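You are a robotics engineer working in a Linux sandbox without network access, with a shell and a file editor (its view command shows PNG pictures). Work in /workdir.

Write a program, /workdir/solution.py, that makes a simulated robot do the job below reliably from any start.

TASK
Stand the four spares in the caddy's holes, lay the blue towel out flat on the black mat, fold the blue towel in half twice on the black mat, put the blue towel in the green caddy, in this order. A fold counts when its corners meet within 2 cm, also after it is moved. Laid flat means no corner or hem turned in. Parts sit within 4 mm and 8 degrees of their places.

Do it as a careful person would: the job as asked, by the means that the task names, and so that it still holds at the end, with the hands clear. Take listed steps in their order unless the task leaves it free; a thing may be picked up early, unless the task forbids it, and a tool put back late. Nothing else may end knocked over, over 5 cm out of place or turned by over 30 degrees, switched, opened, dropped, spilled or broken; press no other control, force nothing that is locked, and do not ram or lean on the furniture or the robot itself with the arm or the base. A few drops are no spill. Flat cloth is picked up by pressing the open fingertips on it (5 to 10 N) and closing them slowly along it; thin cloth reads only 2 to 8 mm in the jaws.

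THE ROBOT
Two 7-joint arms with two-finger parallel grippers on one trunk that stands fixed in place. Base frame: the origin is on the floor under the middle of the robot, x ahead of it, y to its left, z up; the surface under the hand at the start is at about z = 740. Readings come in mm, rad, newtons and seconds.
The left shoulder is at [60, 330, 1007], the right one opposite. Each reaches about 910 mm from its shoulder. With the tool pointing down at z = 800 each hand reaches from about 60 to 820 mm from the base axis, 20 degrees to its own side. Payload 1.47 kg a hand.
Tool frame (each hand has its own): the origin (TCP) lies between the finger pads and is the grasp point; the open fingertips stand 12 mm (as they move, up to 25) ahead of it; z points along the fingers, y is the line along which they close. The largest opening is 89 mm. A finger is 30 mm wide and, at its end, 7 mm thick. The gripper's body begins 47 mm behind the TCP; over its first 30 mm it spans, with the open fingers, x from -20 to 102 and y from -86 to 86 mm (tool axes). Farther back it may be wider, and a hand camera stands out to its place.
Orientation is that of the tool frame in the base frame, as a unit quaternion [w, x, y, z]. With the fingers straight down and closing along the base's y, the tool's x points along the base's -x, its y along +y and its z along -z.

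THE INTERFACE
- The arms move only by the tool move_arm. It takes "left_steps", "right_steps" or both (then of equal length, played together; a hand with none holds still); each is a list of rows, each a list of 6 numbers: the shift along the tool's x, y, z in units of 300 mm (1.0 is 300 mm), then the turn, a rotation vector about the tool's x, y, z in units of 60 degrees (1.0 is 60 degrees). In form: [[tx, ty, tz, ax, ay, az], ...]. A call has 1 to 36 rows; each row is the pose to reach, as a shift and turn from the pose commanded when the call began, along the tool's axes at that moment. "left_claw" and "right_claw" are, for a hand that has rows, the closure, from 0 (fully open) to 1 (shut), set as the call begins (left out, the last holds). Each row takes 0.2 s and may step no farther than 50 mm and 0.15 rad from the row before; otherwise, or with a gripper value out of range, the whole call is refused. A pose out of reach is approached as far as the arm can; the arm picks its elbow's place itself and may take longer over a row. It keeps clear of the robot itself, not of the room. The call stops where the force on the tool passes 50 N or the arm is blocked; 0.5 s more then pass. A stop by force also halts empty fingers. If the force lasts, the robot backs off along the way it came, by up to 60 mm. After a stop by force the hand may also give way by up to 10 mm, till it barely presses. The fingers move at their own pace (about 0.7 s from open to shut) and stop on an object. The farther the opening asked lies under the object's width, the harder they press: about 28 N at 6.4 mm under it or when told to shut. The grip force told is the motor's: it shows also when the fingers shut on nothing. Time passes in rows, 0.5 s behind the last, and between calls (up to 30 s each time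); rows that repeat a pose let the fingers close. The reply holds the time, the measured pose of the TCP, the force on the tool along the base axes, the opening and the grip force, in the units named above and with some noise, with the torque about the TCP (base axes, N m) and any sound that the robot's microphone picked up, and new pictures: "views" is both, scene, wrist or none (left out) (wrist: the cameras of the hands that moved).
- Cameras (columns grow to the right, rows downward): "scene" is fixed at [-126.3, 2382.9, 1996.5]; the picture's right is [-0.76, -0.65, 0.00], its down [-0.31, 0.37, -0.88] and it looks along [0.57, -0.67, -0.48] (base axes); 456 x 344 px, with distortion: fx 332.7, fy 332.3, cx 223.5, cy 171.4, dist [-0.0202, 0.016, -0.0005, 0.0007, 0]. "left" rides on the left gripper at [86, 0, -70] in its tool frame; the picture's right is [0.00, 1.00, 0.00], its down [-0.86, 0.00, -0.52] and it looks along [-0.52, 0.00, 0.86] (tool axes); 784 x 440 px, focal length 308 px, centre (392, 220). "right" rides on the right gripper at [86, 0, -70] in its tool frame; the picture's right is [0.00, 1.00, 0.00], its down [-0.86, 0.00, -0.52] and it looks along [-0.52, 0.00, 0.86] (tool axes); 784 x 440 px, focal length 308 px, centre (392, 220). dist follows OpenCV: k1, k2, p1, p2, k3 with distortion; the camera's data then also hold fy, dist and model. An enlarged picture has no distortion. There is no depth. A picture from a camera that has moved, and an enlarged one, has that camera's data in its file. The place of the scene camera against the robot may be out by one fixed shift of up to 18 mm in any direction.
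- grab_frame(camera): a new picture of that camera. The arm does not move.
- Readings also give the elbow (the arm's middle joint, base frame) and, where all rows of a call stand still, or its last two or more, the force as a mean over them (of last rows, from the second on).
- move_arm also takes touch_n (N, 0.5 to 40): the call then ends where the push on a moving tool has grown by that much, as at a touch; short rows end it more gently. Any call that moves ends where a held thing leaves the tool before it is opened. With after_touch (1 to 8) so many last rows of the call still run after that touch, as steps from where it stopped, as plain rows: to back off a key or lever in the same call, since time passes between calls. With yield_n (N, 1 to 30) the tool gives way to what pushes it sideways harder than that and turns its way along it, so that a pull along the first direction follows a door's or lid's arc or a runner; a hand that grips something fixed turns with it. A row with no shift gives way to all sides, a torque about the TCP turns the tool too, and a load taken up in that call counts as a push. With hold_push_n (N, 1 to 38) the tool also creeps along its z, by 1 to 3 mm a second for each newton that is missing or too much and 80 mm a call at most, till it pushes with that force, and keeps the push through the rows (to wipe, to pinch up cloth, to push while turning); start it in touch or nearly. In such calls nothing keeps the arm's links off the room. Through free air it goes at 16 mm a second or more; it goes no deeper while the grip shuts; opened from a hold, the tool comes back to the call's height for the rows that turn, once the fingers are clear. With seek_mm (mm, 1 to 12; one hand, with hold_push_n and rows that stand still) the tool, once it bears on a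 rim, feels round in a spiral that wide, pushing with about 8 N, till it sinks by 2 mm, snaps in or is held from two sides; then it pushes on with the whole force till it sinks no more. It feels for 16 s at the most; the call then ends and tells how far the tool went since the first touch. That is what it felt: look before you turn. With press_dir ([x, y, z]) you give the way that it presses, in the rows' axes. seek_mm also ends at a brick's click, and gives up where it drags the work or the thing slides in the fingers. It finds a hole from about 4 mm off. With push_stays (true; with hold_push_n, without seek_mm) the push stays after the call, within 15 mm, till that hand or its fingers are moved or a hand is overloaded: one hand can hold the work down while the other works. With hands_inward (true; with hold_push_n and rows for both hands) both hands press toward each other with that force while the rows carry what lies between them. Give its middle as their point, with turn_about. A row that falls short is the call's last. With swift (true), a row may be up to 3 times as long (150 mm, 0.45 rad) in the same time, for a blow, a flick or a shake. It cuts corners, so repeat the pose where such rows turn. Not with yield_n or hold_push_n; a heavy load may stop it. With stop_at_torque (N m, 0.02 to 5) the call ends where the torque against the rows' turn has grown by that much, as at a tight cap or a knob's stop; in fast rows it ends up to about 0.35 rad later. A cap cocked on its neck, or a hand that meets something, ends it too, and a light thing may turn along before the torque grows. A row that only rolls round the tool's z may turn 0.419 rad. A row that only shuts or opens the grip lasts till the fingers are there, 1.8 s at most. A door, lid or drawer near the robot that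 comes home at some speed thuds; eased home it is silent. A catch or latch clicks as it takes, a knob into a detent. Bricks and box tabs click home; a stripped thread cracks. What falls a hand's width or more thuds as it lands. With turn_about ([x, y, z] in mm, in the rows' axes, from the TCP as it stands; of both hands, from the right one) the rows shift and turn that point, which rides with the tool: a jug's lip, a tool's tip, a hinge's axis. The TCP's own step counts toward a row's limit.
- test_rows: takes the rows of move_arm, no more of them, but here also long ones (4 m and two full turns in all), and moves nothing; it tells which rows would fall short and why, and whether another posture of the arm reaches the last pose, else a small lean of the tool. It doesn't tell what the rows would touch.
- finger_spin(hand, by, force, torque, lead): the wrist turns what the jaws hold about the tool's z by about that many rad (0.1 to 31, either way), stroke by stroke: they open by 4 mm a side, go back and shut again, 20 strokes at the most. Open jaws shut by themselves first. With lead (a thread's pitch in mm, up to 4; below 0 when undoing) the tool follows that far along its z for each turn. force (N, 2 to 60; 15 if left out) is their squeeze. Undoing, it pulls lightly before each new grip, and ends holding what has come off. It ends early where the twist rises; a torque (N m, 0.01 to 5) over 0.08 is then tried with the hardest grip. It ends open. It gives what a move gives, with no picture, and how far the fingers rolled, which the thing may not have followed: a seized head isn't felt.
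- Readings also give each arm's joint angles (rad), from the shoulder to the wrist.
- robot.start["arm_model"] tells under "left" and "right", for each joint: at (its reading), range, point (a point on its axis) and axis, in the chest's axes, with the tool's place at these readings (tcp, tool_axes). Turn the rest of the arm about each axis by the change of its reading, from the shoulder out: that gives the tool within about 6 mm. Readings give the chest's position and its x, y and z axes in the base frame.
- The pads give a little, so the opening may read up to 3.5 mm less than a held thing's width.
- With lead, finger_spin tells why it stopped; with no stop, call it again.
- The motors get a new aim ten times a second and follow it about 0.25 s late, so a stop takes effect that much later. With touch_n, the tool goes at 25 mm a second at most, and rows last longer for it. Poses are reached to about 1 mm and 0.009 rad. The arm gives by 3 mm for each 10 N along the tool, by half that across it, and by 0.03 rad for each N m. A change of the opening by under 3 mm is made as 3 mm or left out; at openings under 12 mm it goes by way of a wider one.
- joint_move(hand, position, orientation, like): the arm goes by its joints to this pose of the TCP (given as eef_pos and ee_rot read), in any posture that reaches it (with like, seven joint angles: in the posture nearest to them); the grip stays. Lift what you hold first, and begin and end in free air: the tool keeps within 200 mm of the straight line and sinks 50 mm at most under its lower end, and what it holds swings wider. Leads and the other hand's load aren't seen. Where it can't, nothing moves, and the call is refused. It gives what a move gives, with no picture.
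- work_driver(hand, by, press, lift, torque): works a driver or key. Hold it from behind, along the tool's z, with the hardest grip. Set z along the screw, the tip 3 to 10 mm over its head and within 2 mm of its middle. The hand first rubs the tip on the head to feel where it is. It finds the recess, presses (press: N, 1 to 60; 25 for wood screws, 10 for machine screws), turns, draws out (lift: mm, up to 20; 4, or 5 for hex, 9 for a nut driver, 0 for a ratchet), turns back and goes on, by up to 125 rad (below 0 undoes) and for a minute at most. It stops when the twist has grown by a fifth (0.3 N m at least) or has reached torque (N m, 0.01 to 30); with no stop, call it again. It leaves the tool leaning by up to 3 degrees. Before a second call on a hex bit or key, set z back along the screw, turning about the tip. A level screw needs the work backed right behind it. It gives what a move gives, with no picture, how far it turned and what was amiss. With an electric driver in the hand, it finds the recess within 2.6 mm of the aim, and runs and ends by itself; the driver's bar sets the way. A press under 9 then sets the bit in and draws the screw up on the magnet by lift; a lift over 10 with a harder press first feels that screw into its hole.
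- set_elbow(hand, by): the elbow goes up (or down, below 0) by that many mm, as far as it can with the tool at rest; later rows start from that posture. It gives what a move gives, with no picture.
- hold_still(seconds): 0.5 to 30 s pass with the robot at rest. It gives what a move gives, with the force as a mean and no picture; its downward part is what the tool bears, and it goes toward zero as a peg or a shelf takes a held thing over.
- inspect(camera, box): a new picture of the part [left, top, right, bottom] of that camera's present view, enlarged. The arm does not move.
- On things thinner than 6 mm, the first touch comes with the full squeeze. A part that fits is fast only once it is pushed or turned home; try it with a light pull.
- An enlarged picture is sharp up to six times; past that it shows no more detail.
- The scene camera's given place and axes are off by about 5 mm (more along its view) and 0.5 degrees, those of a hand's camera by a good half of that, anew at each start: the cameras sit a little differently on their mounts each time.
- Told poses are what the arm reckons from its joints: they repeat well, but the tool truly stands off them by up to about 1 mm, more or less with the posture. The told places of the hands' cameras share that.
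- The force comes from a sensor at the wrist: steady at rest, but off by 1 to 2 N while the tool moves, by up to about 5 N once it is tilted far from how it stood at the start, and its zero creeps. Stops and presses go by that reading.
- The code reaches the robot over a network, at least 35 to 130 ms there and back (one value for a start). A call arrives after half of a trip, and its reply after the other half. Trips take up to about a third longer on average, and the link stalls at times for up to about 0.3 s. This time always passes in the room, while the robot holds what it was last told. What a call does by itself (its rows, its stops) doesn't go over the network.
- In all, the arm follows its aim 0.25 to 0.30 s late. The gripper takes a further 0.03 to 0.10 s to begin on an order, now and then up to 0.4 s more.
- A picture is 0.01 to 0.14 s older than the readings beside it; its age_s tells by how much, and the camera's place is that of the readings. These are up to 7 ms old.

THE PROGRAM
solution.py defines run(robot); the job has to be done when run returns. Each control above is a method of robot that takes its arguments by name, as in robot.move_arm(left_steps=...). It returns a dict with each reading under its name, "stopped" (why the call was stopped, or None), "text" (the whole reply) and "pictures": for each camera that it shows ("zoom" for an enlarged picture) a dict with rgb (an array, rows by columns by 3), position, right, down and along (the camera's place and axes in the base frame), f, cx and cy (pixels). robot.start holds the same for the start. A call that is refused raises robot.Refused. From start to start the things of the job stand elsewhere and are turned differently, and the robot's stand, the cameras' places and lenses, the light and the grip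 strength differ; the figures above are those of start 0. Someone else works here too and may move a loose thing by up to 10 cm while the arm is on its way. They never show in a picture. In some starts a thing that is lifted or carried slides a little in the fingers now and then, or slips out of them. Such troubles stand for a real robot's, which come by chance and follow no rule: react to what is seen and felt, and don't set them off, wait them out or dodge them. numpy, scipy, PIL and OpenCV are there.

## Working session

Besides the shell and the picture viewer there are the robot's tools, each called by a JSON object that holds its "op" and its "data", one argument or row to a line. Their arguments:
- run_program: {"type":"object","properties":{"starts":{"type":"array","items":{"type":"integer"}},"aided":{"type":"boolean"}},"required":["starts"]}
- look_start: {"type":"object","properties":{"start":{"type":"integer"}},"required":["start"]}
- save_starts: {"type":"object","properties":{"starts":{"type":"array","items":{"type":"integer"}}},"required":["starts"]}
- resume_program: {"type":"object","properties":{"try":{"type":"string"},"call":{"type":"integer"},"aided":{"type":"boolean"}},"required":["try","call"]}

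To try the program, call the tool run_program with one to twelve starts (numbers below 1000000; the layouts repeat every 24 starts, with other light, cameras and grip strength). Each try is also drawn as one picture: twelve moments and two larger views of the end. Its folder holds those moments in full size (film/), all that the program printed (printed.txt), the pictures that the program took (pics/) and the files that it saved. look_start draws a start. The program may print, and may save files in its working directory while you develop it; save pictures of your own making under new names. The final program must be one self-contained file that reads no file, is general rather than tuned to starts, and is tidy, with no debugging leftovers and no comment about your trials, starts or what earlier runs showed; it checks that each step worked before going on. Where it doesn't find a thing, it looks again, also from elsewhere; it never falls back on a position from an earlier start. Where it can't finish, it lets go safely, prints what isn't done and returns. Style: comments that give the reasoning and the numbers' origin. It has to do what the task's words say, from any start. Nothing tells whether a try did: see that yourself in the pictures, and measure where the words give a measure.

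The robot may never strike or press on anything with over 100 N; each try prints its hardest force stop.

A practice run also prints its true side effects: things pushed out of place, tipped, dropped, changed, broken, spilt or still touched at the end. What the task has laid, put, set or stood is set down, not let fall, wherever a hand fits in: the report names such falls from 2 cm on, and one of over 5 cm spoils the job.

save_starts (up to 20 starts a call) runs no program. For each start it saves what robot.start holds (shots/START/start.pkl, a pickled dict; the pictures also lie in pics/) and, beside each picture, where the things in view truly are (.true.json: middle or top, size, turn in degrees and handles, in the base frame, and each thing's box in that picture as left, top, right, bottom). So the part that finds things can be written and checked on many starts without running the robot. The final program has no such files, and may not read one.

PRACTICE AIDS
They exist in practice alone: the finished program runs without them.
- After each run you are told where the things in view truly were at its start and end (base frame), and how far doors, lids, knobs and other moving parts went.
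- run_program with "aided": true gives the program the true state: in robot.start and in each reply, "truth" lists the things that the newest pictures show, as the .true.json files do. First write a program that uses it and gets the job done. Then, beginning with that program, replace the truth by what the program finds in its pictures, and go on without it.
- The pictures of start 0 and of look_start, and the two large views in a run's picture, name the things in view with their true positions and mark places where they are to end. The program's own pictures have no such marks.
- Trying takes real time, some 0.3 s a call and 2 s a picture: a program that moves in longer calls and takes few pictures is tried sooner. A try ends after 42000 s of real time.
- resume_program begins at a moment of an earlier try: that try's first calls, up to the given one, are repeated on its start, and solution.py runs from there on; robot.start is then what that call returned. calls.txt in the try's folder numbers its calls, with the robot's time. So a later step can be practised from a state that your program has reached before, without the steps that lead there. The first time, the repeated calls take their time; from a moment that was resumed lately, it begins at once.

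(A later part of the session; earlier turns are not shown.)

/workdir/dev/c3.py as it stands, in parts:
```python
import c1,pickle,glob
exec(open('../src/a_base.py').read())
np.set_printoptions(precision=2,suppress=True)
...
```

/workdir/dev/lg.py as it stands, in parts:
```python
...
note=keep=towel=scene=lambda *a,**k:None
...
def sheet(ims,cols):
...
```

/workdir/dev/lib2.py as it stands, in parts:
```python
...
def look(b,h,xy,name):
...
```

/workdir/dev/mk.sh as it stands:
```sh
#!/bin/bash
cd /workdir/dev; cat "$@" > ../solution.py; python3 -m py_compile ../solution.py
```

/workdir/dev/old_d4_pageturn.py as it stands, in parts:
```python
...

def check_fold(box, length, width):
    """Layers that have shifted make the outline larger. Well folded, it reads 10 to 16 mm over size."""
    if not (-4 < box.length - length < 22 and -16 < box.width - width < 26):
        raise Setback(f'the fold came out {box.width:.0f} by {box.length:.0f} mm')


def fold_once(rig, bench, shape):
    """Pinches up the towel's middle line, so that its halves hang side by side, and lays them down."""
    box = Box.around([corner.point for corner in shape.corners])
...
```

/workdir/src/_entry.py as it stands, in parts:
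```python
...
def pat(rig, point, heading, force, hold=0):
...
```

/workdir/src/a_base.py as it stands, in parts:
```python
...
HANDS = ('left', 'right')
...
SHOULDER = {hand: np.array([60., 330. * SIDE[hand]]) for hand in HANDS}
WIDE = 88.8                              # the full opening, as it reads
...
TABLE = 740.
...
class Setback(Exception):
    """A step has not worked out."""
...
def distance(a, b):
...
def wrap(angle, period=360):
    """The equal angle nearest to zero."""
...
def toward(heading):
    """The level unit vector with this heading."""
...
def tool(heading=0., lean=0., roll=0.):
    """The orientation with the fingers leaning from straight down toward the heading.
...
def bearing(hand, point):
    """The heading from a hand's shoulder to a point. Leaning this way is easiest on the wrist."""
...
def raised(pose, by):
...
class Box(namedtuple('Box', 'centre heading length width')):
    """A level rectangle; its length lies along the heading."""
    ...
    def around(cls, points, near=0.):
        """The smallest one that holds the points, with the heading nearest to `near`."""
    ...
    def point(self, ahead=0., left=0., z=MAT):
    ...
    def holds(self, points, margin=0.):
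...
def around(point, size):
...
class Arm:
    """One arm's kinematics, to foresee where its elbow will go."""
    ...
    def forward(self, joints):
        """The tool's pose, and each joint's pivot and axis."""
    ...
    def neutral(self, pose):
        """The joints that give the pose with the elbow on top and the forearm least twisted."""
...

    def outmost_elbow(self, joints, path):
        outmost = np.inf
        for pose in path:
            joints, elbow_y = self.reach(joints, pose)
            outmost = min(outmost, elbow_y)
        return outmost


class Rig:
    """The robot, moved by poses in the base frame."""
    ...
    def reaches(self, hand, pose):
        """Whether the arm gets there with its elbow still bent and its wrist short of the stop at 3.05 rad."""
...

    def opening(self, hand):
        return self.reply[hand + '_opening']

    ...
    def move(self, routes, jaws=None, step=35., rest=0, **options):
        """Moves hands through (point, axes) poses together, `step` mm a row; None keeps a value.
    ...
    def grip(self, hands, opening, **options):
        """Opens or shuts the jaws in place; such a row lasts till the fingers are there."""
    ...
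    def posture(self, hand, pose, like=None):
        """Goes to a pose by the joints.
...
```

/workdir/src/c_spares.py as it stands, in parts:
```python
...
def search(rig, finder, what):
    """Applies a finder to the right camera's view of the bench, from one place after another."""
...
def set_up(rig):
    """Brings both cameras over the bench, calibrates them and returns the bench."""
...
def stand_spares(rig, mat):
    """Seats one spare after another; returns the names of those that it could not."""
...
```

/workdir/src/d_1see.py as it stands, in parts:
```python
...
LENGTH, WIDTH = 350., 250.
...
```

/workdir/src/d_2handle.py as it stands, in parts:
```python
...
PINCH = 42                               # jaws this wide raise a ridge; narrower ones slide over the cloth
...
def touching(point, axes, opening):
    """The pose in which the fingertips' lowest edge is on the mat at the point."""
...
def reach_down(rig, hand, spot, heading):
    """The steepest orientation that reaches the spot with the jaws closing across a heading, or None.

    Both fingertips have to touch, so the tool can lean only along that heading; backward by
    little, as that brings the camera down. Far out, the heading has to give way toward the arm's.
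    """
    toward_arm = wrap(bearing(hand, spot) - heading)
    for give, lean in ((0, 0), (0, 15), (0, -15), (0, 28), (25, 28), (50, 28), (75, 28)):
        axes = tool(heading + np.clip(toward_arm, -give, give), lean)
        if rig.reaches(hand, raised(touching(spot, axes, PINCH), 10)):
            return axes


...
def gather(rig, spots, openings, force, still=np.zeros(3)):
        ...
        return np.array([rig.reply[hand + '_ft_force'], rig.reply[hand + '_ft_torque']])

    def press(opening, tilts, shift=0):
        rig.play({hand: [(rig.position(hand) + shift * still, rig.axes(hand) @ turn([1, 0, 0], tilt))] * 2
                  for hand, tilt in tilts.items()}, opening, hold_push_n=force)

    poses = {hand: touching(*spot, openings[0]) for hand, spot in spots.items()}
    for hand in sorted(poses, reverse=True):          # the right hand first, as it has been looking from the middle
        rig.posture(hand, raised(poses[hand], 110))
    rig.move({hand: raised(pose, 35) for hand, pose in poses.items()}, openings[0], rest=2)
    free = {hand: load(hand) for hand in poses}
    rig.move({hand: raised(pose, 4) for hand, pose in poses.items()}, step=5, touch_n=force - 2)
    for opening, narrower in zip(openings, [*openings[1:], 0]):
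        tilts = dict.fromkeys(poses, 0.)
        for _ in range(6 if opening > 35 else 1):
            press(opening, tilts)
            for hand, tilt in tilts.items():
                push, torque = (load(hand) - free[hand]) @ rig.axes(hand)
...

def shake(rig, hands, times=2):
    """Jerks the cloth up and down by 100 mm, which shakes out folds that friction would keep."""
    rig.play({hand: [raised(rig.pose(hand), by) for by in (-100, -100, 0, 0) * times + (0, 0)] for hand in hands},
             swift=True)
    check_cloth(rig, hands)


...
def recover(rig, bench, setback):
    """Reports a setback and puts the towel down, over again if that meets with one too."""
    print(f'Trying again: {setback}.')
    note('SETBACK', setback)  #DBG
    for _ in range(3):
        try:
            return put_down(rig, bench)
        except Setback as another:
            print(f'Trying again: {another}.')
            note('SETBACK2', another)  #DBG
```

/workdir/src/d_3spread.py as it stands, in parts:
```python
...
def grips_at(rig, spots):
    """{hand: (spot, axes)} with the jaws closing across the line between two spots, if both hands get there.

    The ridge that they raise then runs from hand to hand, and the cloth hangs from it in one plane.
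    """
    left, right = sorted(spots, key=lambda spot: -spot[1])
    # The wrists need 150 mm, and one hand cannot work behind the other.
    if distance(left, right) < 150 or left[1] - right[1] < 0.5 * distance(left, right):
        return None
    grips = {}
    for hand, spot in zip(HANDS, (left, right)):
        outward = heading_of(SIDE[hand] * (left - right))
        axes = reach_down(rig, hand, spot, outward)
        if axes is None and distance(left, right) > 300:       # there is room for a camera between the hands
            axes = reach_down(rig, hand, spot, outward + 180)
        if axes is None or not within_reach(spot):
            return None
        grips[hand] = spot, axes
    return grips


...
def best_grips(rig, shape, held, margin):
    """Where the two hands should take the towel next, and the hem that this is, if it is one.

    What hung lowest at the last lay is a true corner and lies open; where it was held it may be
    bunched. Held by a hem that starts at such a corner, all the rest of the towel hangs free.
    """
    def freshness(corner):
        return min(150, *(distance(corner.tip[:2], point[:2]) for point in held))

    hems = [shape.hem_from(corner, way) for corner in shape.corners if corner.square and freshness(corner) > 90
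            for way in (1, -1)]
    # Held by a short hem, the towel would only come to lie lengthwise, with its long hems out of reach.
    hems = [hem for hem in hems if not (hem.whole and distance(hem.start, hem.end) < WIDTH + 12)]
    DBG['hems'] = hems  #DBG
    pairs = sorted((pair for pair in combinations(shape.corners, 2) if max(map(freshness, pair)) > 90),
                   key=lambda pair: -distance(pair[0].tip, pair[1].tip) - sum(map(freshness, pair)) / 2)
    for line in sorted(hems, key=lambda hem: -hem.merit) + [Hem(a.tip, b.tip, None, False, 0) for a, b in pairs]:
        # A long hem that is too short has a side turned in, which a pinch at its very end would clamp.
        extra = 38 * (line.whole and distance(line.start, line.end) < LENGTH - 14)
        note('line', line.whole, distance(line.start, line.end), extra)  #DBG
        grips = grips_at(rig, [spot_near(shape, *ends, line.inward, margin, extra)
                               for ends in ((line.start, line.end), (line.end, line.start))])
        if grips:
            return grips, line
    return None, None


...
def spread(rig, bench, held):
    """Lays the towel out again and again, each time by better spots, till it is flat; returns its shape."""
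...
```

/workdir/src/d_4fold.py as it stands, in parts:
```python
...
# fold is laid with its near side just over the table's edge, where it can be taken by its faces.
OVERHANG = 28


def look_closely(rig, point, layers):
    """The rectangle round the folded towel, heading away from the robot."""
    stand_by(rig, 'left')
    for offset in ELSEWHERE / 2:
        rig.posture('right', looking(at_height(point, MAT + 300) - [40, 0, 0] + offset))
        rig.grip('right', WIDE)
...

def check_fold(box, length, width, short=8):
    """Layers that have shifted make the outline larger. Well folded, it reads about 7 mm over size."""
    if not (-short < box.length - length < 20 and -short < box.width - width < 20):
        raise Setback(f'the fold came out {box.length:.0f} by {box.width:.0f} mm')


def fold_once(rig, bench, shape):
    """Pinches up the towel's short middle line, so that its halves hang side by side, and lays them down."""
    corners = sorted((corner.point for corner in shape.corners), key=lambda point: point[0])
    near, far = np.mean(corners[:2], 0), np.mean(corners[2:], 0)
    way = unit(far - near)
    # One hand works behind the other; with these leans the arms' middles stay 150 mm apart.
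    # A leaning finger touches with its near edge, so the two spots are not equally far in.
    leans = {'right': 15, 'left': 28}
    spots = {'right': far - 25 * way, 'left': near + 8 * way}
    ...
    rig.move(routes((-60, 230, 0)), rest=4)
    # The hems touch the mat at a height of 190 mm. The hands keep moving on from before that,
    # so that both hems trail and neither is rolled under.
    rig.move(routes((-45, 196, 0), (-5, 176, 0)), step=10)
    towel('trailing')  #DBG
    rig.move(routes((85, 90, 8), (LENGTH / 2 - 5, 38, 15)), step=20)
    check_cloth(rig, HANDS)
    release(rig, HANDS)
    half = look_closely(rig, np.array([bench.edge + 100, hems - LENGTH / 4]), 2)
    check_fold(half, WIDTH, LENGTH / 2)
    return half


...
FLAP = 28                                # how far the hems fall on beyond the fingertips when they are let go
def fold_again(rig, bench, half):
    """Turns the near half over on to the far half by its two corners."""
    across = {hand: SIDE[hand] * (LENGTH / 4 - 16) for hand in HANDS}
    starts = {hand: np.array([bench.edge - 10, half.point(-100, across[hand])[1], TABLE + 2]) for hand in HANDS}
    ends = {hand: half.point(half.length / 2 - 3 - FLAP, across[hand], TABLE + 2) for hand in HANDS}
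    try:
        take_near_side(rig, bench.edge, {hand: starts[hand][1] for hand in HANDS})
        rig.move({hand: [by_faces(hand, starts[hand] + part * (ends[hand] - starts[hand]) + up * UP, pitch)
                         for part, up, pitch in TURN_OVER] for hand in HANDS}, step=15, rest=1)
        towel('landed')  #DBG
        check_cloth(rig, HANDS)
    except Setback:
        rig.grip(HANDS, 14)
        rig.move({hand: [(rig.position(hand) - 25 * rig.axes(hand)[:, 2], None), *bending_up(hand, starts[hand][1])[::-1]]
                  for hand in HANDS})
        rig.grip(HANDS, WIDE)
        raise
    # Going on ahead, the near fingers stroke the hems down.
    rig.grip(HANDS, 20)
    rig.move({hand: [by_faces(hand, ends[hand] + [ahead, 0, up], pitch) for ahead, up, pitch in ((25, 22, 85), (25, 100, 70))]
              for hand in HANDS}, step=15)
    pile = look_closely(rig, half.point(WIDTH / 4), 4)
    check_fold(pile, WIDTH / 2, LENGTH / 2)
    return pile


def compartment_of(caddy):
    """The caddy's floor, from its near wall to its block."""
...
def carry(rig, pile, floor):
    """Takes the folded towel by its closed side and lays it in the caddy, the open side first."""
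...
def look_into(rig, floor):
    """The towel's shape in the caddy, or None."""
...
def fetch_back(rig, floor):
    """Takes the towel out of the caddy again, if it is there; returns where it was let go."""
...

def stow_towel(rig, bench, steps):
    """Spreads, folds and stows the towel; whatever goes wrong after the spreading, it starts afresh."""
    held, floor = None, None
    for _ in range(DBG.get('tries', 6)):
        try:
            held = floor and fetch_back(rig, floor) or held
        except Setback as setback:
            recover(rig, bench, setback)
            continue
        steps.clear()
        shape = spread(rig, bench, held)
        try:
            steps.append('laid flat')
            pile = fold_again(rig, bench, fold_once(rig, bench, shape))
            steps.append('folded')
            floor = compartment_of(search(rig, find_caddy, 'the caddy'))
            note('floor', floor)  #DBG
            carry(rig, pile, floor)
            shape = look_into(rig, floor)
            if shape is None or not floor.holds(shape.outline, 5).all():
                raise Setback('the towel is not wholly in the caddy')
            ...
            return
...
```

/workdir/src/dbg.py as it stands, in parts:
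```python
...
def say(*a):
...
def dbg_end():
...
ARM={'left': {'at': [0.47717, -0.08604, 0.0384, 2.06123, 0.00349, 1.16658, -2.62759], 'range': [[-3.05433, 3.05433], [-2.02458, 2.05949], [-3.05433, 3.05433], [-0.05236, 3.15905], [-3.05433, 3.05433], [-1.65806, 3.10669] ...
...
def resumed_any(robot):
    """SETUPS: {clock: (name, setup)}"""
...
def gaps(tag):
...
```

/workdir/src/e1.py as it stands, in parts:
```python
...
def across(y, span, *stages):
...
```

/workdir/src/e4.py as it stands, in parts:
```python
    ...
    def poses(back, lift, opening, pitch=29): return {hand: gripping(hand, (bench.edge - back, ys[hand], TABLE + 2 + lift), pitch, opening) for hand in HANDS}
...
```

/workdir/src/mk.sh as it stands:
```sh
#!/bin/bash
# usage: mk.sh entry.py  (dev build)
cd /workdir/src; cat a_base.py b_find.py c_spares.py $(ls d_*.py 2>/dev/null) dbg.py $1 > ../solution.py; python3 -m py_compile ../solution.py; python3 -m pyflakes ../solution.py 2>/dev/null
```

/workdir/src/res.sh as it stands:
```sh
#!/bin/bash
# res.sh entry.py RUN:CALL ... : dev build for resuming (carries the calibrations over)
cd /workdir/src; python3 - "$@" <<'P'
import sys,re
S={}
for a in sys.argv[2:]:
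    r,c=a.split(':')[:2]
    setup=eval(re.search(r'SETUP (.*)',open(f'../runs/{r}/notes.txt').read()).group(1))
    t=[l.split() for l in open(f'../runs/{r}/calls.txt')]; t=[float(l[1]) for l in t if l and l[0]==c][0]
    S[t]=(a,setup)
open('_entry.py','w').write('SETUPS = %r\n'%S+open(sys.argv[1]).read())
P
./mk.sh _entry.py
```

View /tmp/a.png

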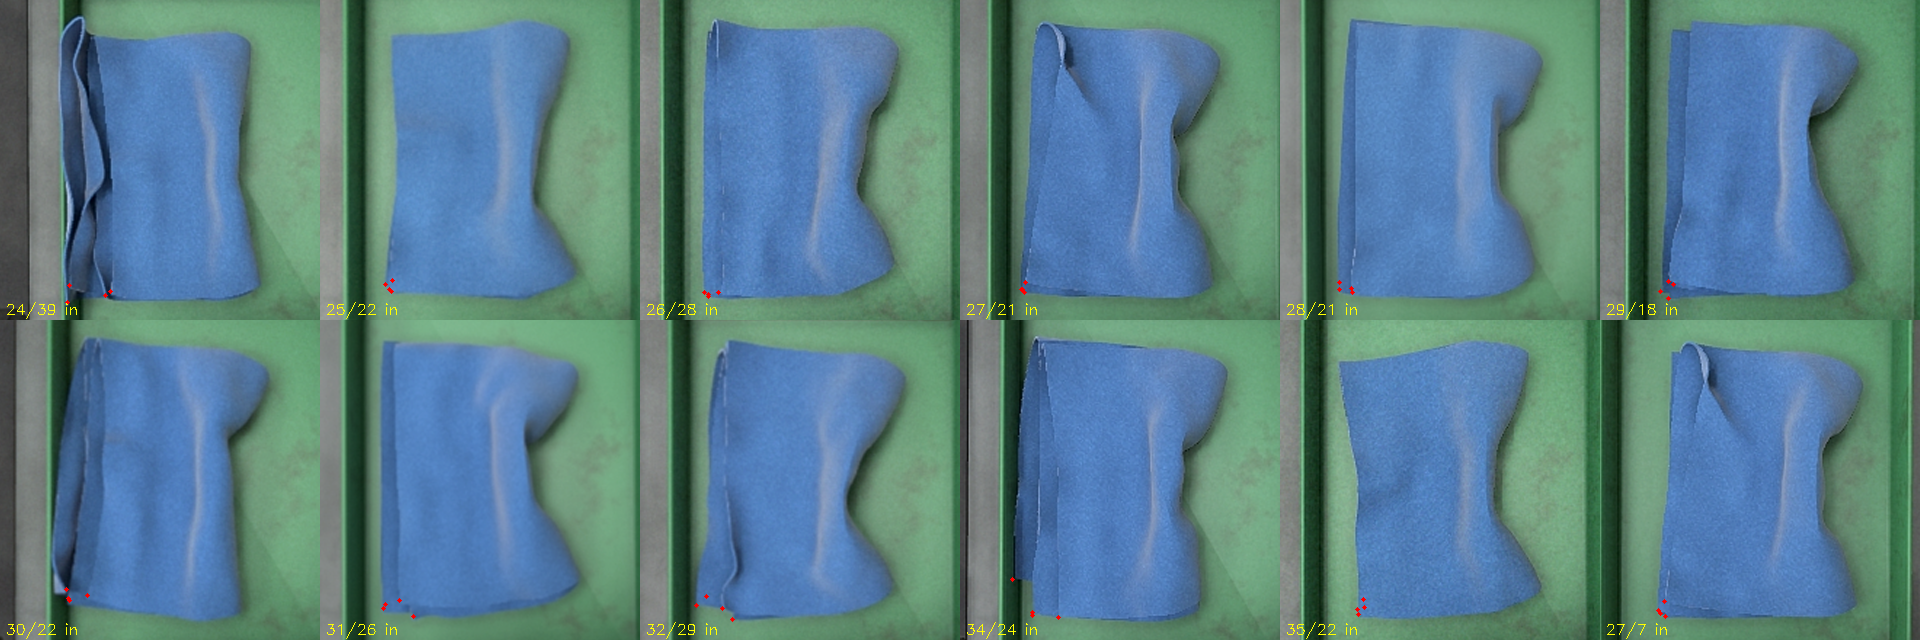

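```bash
cd /workdir/src && grep -h " area 10" ../runs/090_*/notes.txt | sed -e 's/.*area//; s/real.*//' | tr '\n' ';'; python3 - <<'P'
def sub(f, a, b):
    s = open(f).read(); assert s.count(a) == 1, (f, a, s.count(a)); open(f, 'w').write(s.replace(a, b))
sub('a_base.py', '''    def outmost_elbow(self''', '''    def middle_line(self, pose):
        """Points along the arm from the elbow to the fingers."""
        pivots = self.forward(self.neutral(pose))[2]
        return np.linspace(pivots[[3, 4, 6]], [*pivots[[4, 6]], pose[0]], 8).reshape(-1, 3)

    def outmost_elbow(self''')
sub('a_base.py', '''    def opening(self, hand):''', '''    def room_between(self, poses):
        """The least distance between the arms' middle lines with the hands in these poses."""
        left, right = (self.arms[hand].middle_line(poses[hand]) for hand in HANDS)
        return np.linalg.norm(left[:, None] - right, axis=2).min()

    def opening(self, hand):''')
sub('d_2handle.py', '''    little, as that brings the camera down. Far out, the heading has to give way toward the arm's.
    """
    toward_arm = wrap(bearing(hand, spot) - heading)
    for give, lean in ((0, 0), (0, 15), (0, -15), (0, 28), (25, 28), (50, 28), (75, 28)):
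        axes = tool(heading + np.clip(toward_arm, -give, give), lean)
        if rig.reaches(hand, raised(touching(spot, axes, PINCH), 10)):
''', '''    little, as that brings the camera down. Far out, or where the wrist would have to wind round
    the other way, the heading gives way toward the arm's.
    """
    toward_arm = bearing(hand, spot) - heading
    for give, lean in ((0, 0), (0, 15), (0, -15), (25, 0), (0, 28), (25, 28), (50, 28), (75, 28)):
        axes = tool(heading + np.clip(toward_arm, -give, give), lean)
        if abs(toward_arm) - give < 158 and rig.reaches(hand, raised(touching(spot, axes, PINCH), 10)):
''')
sub('d_2handle.py', '''        rig.posture(hand, raised(poses[hand], 110))
''', '''        point, axes = raised(poses[hand], 110)        # and drawn back, to keep the elbow bent
        rig.posture(hand, (point - 35 * toward(bearing(hand, point)), axes))
''')
sub('d_2handle.py', '''            note('SETBACK2', another)  #DBG
''', '''            note('SETBACK2', another)  #DBG
            if max(map(rig.opening, HANDS)) < 20:     # one hand alone is freer to move
                rig.grip(min(HANDS, key=rig.opening), WIDE)
''')
sub('d_2handle.py', '''def shake(rig''', '''def pat(rig, spots):
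    """Presses curled cloth down with the shut fingertips, at one spot after another."""
    for spot in spots:
        pose = touching(spot, tool(0, 0), 0)
        rig.move({'right': [raised(pose, 90), raised(pose, 38)]}, 0)
        rig.move({'right': raised(pose, 2)}, step=5, touch_n=6)
        rig.move({'right': raised(pose, 90)})
        gaps('patted')  #DBG


def shake(rig''')
sub('d_3spread.py', "            axes = reach_down(rig, hand, spot, outward + 180)", "            axes = reach_down(rig, hand, spot, wrap(outward + 180))")
sub('d_3spread.py', '''        grips[hand] = spot, axes
    return grips
''', '''        grips[hand] = spot, axes
    return grips if rig.room_between({hand: touching(*grip, PINCH) for hand, grip in grips.items()}) > 150 else None
''')
sub('d_3spread.py', '''    # The wrists need 150 mm, and one hand cannot work behind the other.
    if distance(left, right) < 150 or left[1] - right[1] < 0.5 * distance(left, right):
''', '''    # The wrists need 150 mm, and one hand cannot work behind the other.
    if left[1] - right[1] < max(0.5 * distance(left, right), 125):
''')
sub('d_3spread.py', "note('line', line.whole,", "note('line', None if line.inward is None else line.whole,")
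sub('d_4fold.py', '''def check_fold(box, length, width, short=8):
    """Layers that have shifted make the outline larger. Well folded, it reads about 7 mm over size."""
    if not (-short < box.length - length < 20 and -short < box.width - width < 20):
''', '''def check_fold(box, length, width):
    """Compares the outline with that of a perfect fold, which the cloth's thickness makes larger than half.

    A fold line that is 6 mm off the middle makes it 6 mm larger, and parts the corners by 12 mm.
    Only a crumple makes it smaller.
    """
    if not (-12 < box.length - length < 6 and -12 < box.width - width < 6):
''')
sub('d_4fold.py', "    check_fold(half, WIDTH, LENGTH / 2)", "    check_fold(half, WIDTH - 3.5, LENGTH / 2 + 6)     # the drooping side shows shorter than it is")
sub('d_4fold.py', '''    pile = look_closely(rig, half.point(WIDTH / 4), 4)
    check_fold(pile, WIDTH / 2, LENGTH / 2)
''', '''    pile = look_closely(rig, half.point(WIDTH / 4), 4)
    check_fold(pile, WIDTH / 2 + 2, LENGTH / 2 + 6)
    # The corners that drooped over the edge now curl up.
    pat(rig, [open_corner(pile)])
''')
sub('d_4fold.py', '''def fold_once(''', '''def open_corner(pile):
    """Where to press the corner of the pile at which the towel's four corners lie."""
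    return pile.point(pile.length / 2 - 16, pile.width / 2 - 16)


def fold_once(''')
sub('d_4fold.py', "half.point(half.length / 2 - 3 - FLAP, across[hand], TABLE + 2)", "half.point(half.length / 2 - 1 - FLAP, across[hand] + 3, TABLE + 2)")
P
cat > e9.py <<'P'
def run(robot):
    rig, bench = resumed_any(robot)
    try:
        pile = look_closely(rig, np.array([640, -85]), 4)
        pat(rig, [open_corner(pile)])
        floor = compartment_of(search(rig, find_caddy, 'the caddy'))
        carry(rig, pile, floor)
        box = Box.around(look_into(rig, floor).outline, 90)
        pat(rig, [box.point(-box.length / 2 + 42, 0)])
        box = Box.around(look_into(rig, floor).outline, 90)
        pat(rig, [box.point(-box.length / 2 + 36, left) for left in (-45, 45)] + [open_corner(box)])
        look_into(rig, floor)
    except Setback as e: say('SETBACK', e)
    finally: say(DBG.get('gaps')); dbg_end()
P
./res.sh e9.py 090_start27:279; cd ../dev; python3 - <<'P'
from lg import *
arms={h:Arm(ARM[h],np.array(ARM['chest'])) for h in HANDS}
for lean in (0,10,15):
  for x,y in ((690,-10),(705,0)):
    print(lean,x,y,[arms['right'].neutral(raised(touching(np.array([x,y,0]),tool(0,lean),0),h))[3].round(2) for h in (2,40,90)])
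P
```

```text
 100.4 95.0 [(83, 6), (91, 3), (93, 3), (84, 5)] ; 101.1 96.0 [(94, 1), (88, 5), (91, 1), (90, 17)] ; 104.3 100.0 [(90, 8), (91, 3), (89, 2), (86, 8)] ; 104.5 100.0 [(92, 2), (90, 7), (89, 2), (82, 4)] ; 104.7 99.0 [(91, 0), (90, 4), (93, 9), (91, 0)] ; 105.5 100.0 [(92, 1), (88, 3), (90, 4), (83, 7)] ; 105.8 99.0 [(89, 6), (87, 4), (89, 4), (88, 9)] ; 104.8 99.0 [(86, 3), (92, 3), (88, 5), (93, 0)] ; 104.4 99.0 [(89, 4), (91, 2), (87, 4), (92, 0)] ; 104.7 99.0 [(91, 2), (89, 3), (87, 5), (88, 0)] ; 104.8 100.0 [(89, 0), (89, 1), (87, 4), (92, 2)] ; 104.6 98.0 [(91, 2), (84, 6), (86, 5), (89, 5)] ; 104.4 99.0 [(90, 3), (89, 6), (86, 5), (88, 7)] ; 105.3 98.0 [(84, 5), (91, 4), (86, 5), (88, 13)] ; 106.4 100.0 [(88, 2), (88, 4), (90, 4), (91, 1)] ; 104.3 98.0 [(85, 4), (88, 4), (87, 3), (90, 11)] ; 105.7 100.0 [(89, 2), (88, 4), (94, 2), (91, 2)] ; 104.6 100.0 [(89, 0), (91, 2), (91, 4), (88, 4)] ;0 690 -10 [np.float64(0.88), np.float64(0.86), np.float64(0.77)]
0 705 0 [np.float64(0.49), np.float64(0.4), np.float64(0.31)]
10 690 -10 [np.float64(1.16), np.float64(1.15), np.float64(1.11)]
10 705 0 [np.float64(0.99), np.float64(0.98), np.float64(0.93)]
15 690 -10 [np.float64(1.31), np.float64(1.3), np.float64(1.27)]
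15 705 0 [np.float64(1.17), np.float64(1.17), np.float64(1.13)]
```

```bash
cd /workdir/src && sed -i 's/pose = touching(spot, tool(0, 0), 0)/pose = touching(spot, tool(0, 10), 0)/' d_2handle.py && ./res.sh e9.py 090_start27:279
```

```text
(no output)
```

{"op": "resume_program", "data": {
  "try": "090_start27",
  "call": 279,
  "aided": true
}}

```text
start 27: the program ran to its end; ended at 594 s after 63 calls; force stops 0; side effects: none; picture: runs/092_start27/film.png
truly, at the start (base frame, mm): grease pot middle [676.0, -16.0, 770.0], turned -111.0 degrees; oil phial middle [718.0, -226.0, 785.0], turned -101.0 degrees; plug carton middle [743.0, -152.0, 780.0], turned -83.0 degrees; tube spanner middle [608.0, -121.0, 778.0], turned -63.0 degrees; blue towel middle [727.0, 218.0, 759.0], its own corners [[699.0, 221.0, 741.0], [672.0, 152.0, 765.0], [665.0, 182.0, 772.0], [830.0, 277.0, 741.0]], 23% lying open; black mat top [690.0, -85.0, 743.0], turned -90.0 degrees; green caddy top [648.0, -405.0, 744.0], turned -90.0 degrees; green caddy middle [675.0, -405.0, 757.0], turned -90.0 degrees
truly, at the end (base frame, mm): grease pot middle [796.0, -342.0, 771.0], turned -135.0 degrees; oil phial middle [795.0, -390.0, 786.0], turned -101.0 degrees; plug carton middle [795.0, -434.0, 781.0], turned -90.0 degrees; tube spanner middle [795.0, -475.0, 779.0], turned -93.0 degrees; blue towel middle [649.0, -407.0, 751.0], its own corners [[568.0, -343.0, 750.0], [567.0, -343.0, 748.0], [569.0, -341.0, 745.0], [570.0, -351.0, 759.0]], 24% lying open; black mat top [690.0, -85.0, 743.0], turned -90.0 degrees; green caddy top [648.0, -405.0, 744.0], turned -90.0 degrees; green caddy middle [675.0, -405.0, 757.0], turned -90.0 degrees
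594 ['fold2 19/12', 'patted 16/11', 'in 21/14', 'patted 19/13', 'in 19/13', 'patted 19/13', 'patted 18/10', 'patted 17/10', 'in 17/10']
594 real 310.4
```

```bash
cd /workdir/dev; grep -h "GAP\|SETB\|ELB\| box\|TOWEL  " ../runs/092*/notes.txt | cut -c1-150 | tail -13;  python3 cz.py 092_ '^in$' 3 400 110
```

```text
567 #45 TOWEL  [[568, -345, 750], [567, -345, 748], [569, -341, 745], [572, -355, 761]] 785
567 #45 box Box(centre=array([ 649.6, -408.7,  743. ]), heading=87.60477447509766, length=123.17882537841797, width=173.20367431640625)
567 #45 GAP in 21.5 14.3 [[-1, 1, -1], [-2, 1, -3], [0, 5, -6], [3, -8, 10]]
572 #48 GAP patted 19.9 13.2 [[0, 1, -1], [-1, 2, -2], [0, 5, -6], [2, -8, 9]]
575 #51 TOWEL  [[568, -345, 750], [567, -344, 749], [569, -341, 745], [571, -354, 760]] 774
575 #51 box Box(centre=array([ 651.2, -408.8,  743. ]), heading=87.3639907836914, length=122.46739196777344, width=175.87063598632812)
575 #51 GAP in 19.9 13.2 [[0, 1, -1], [-1, 2, -2], [0, 5, -6], [2, -8, 9]]
581 #54 GAP patted 19.9 13.2 [[0, 1, -1], [-1, 1, -2], [0, 5, -6], [2, -7, 9]]
586 #57 GAP patted 18.1 10.2 [[0, 1, 0], [-1, 1, -2], [0, 3, -6], [2, -6, 8]]
592 #60 GAP patted 17.2 10.0 [[0, 1, 0], [-1, 1, -2], [0, 3, -5], [1, -6, 8]]
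594 #63 TOWEL  [[568, -343, 750], [567, -343, 748], [569, -341, 745], [570, -351, 759]] 771
594 #63 box Box(centre=array([ 650.6, -409. ,  743. ]), heading=87.27327728271484, length=123.5670394897461, width=176.07144165039062)
594 #63 GAP in 17.2 10.0 [[0, 1, 0], [-1, 1, -2], [0, 3, -5], [1, -6, 8]]
3
```

View /tmp/a.png

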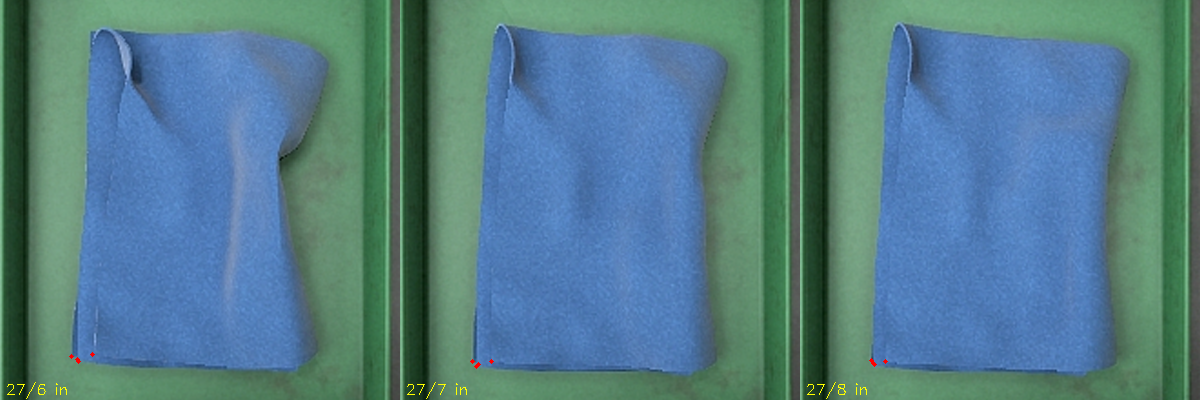

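```bash
cd /workdir/src && python3 - <<'P'
def sub(f, a, b):
    s = open(f).read(); assert s.count(a) == 1, (f, a, s.count(a)); open(f, 'w').write(s.replace(a, b))
sub('d_2handle.py', "pose = touching(spot, tool(0, 10), 0)", "pose = touching(spot, tool(0, 12 * (distance(spot[:2], SHOULDER['right']) > 670)), 0)")
sub('d_4fold.py', '''def check_fold(box, length, width):
    """Compares the outline with that of a perfect fold, which the cloth's thickness makes larger than half.

    A fold line that is 6 mm off the middle makes it 6 mm larger, and parts the corners by 12 mm.
    Only a crumple makes it smaller.
    """
    if not (-12 < box.length - length < 6 and -12 < box.width - width < 6):
''', '''def check_fold(box, size, slack):
    """A fold line that is off the middle by the slack makes the outline that much larger; a crumple, smaller."""
    over = np.array([box.length, box.width]) - size
    if over.max() > slack or over.min() < -2 * slack:
''')
sub('d_4fold.py', '''OVERHANG = 28
''', '''OVERHANG = 28

# How large perfect folds look. On the black mat the blur adds 2 mm all round, and a drooping side loses 8.
HALF, QUARTER, STOWED = (246.5, 181), (127, 181), (123, 177)
# The corners part by twice the slack. The task allows 20 mm, but the pile's height takes some of
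# that, so the early tries are held to 12.
SLACKS = (6, 6, 6, 7, 7, 8, 9, 10)
''')
sub('d_4fold.py', "    check_fold(half, WIDTH - 3.5, LENGTH / 2 + 6)     # the drooping side shows shorter than it is\n    return half\n", "")
sub('d_4fold.py', "    half = look_closely(rig, np.array([bench.edge + 100, hems - LENGTH / 4]), 2)\n", "    return look_closely(rig, np.array([bench.edge + 100, hems - LENGTH / 4]), 2)\n")
sub('d_4fold.py', '''    pile = look_closely(rig, half.point(WIDTH / 4), 4)
    check_fold(pile, WIDTH / 2 + 2, LENGTH / 2 + 6)
    # The corners that drooped over the edge now curl up.
    pat(rig, [open_corner(pile)])
    return pile
''', '''    return look_closely(rig, half.point(WIDTH / 4), 4)


def curled_corners(pile):
    """Where to press the two corners that have drooped over the table's edge, and now curl up."""
    return [pile.point(pile.length / 2 - 16, side * (pile.width / 2 - 16)) for side in (-1, 1)]
''')
sub('d_4fold.py', '''def open_corner(pile):
    """Where to press the corner of the pile at which the towel's four corners lie."""
    return pile.point(pile.length / 2 - 16, pile.width / 2 - 16)


''', '')
s = open('d_4fold.py').read()
s = s[:s.index('def stow_towel')] + '''def stow(rig, pile, floor):
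    """Lays the folded towel in the caddy and flattens the arch that the grip leaves; returns its outline."""
    def outline():
        shape = look_into(rig, floor)
        if shape is None or not floor.holds(shape.outline, 2).all():
            raise Setback('the towel is not wholly in the caddy')
        return Box.around(shape.outline, floor.heading + 90)

    carry(rig, pile, floor)
    pile = outline()
    pat(rig, [pile.point(40 - pile.length / 2, left) for left in (0, 45, -45)] + curled_corners(pile))
    return outline()


def do_towel(rig, bench, done):
    """Spreads, folds and stows the towel; whatever goes wrong after the spreading, it starts afresh."""
    held, floor = None, None
    for slack in SLACKS:
        done[1:] = []
        try:
            held, floor = floor and fetch_back(rig, floor) or held, None
        except Setback as setback:
            recover(rig, bench, setback)
            continue
        shape = spread(rig, bench, held)
        done.append(STEPS[1])
        try:
            half = fold_once(rig, bench, shape)
            check_fold(half, HALF, slack)
            pile = fold_again(rig, bench, half)
            check_fold(pile, QUARTER, slack)
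            pat(rig, curled_corners(pile))
            done.append(STEPS[2])
            floor = compartment_of(search(rig, find_caddy, 'the caddy'))
            note('floor', floor)  #DBG
            check_fold(stow(rig, pile, floor), STOWED, slack)
            done.append(STEPS[3])
            return
        except Setback as setback:
            held = recover(rig, bench, setback) or [bench.mat.point(bench.mat.length / 2)]
    raise Setback('the towel would not stay folded')


# ---------------------------------------------------------------------------------- the job

STEPS = ('standing the spares in the caddy', 'laying the towel flat', 'folding the towel twice',
         'putting the towel in the caddy')


def run(robot):
    rig, done = Rig(robot), []
    try:
        bench = set_up(rig)
        missing = stand_spares(rig, bench.mat)
        if missing:                                   # the towel would be spread over them
            raise Setback(f'the {" and the ".join(missing)} could not be seated')
        done.append(STEPS[0])
        do_towel(rig, bench, done)
        print('The job is done.')
    except Setback as setback:                        # each step has already freed the hands
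        print(f'Giving up: {setback}. Not done: {", ".join(STEPS[len(done):])}.')
    finally: say(DBG.get('areas'), [g for g in DBG.get('gaps', []) if g[0] != 'p']); dbg_end()  #DBG
'''
open('d_4fold.py', 'w').write(s)
P
: > none.py; ./mk.sh none.py
```

```text
(no output)
```

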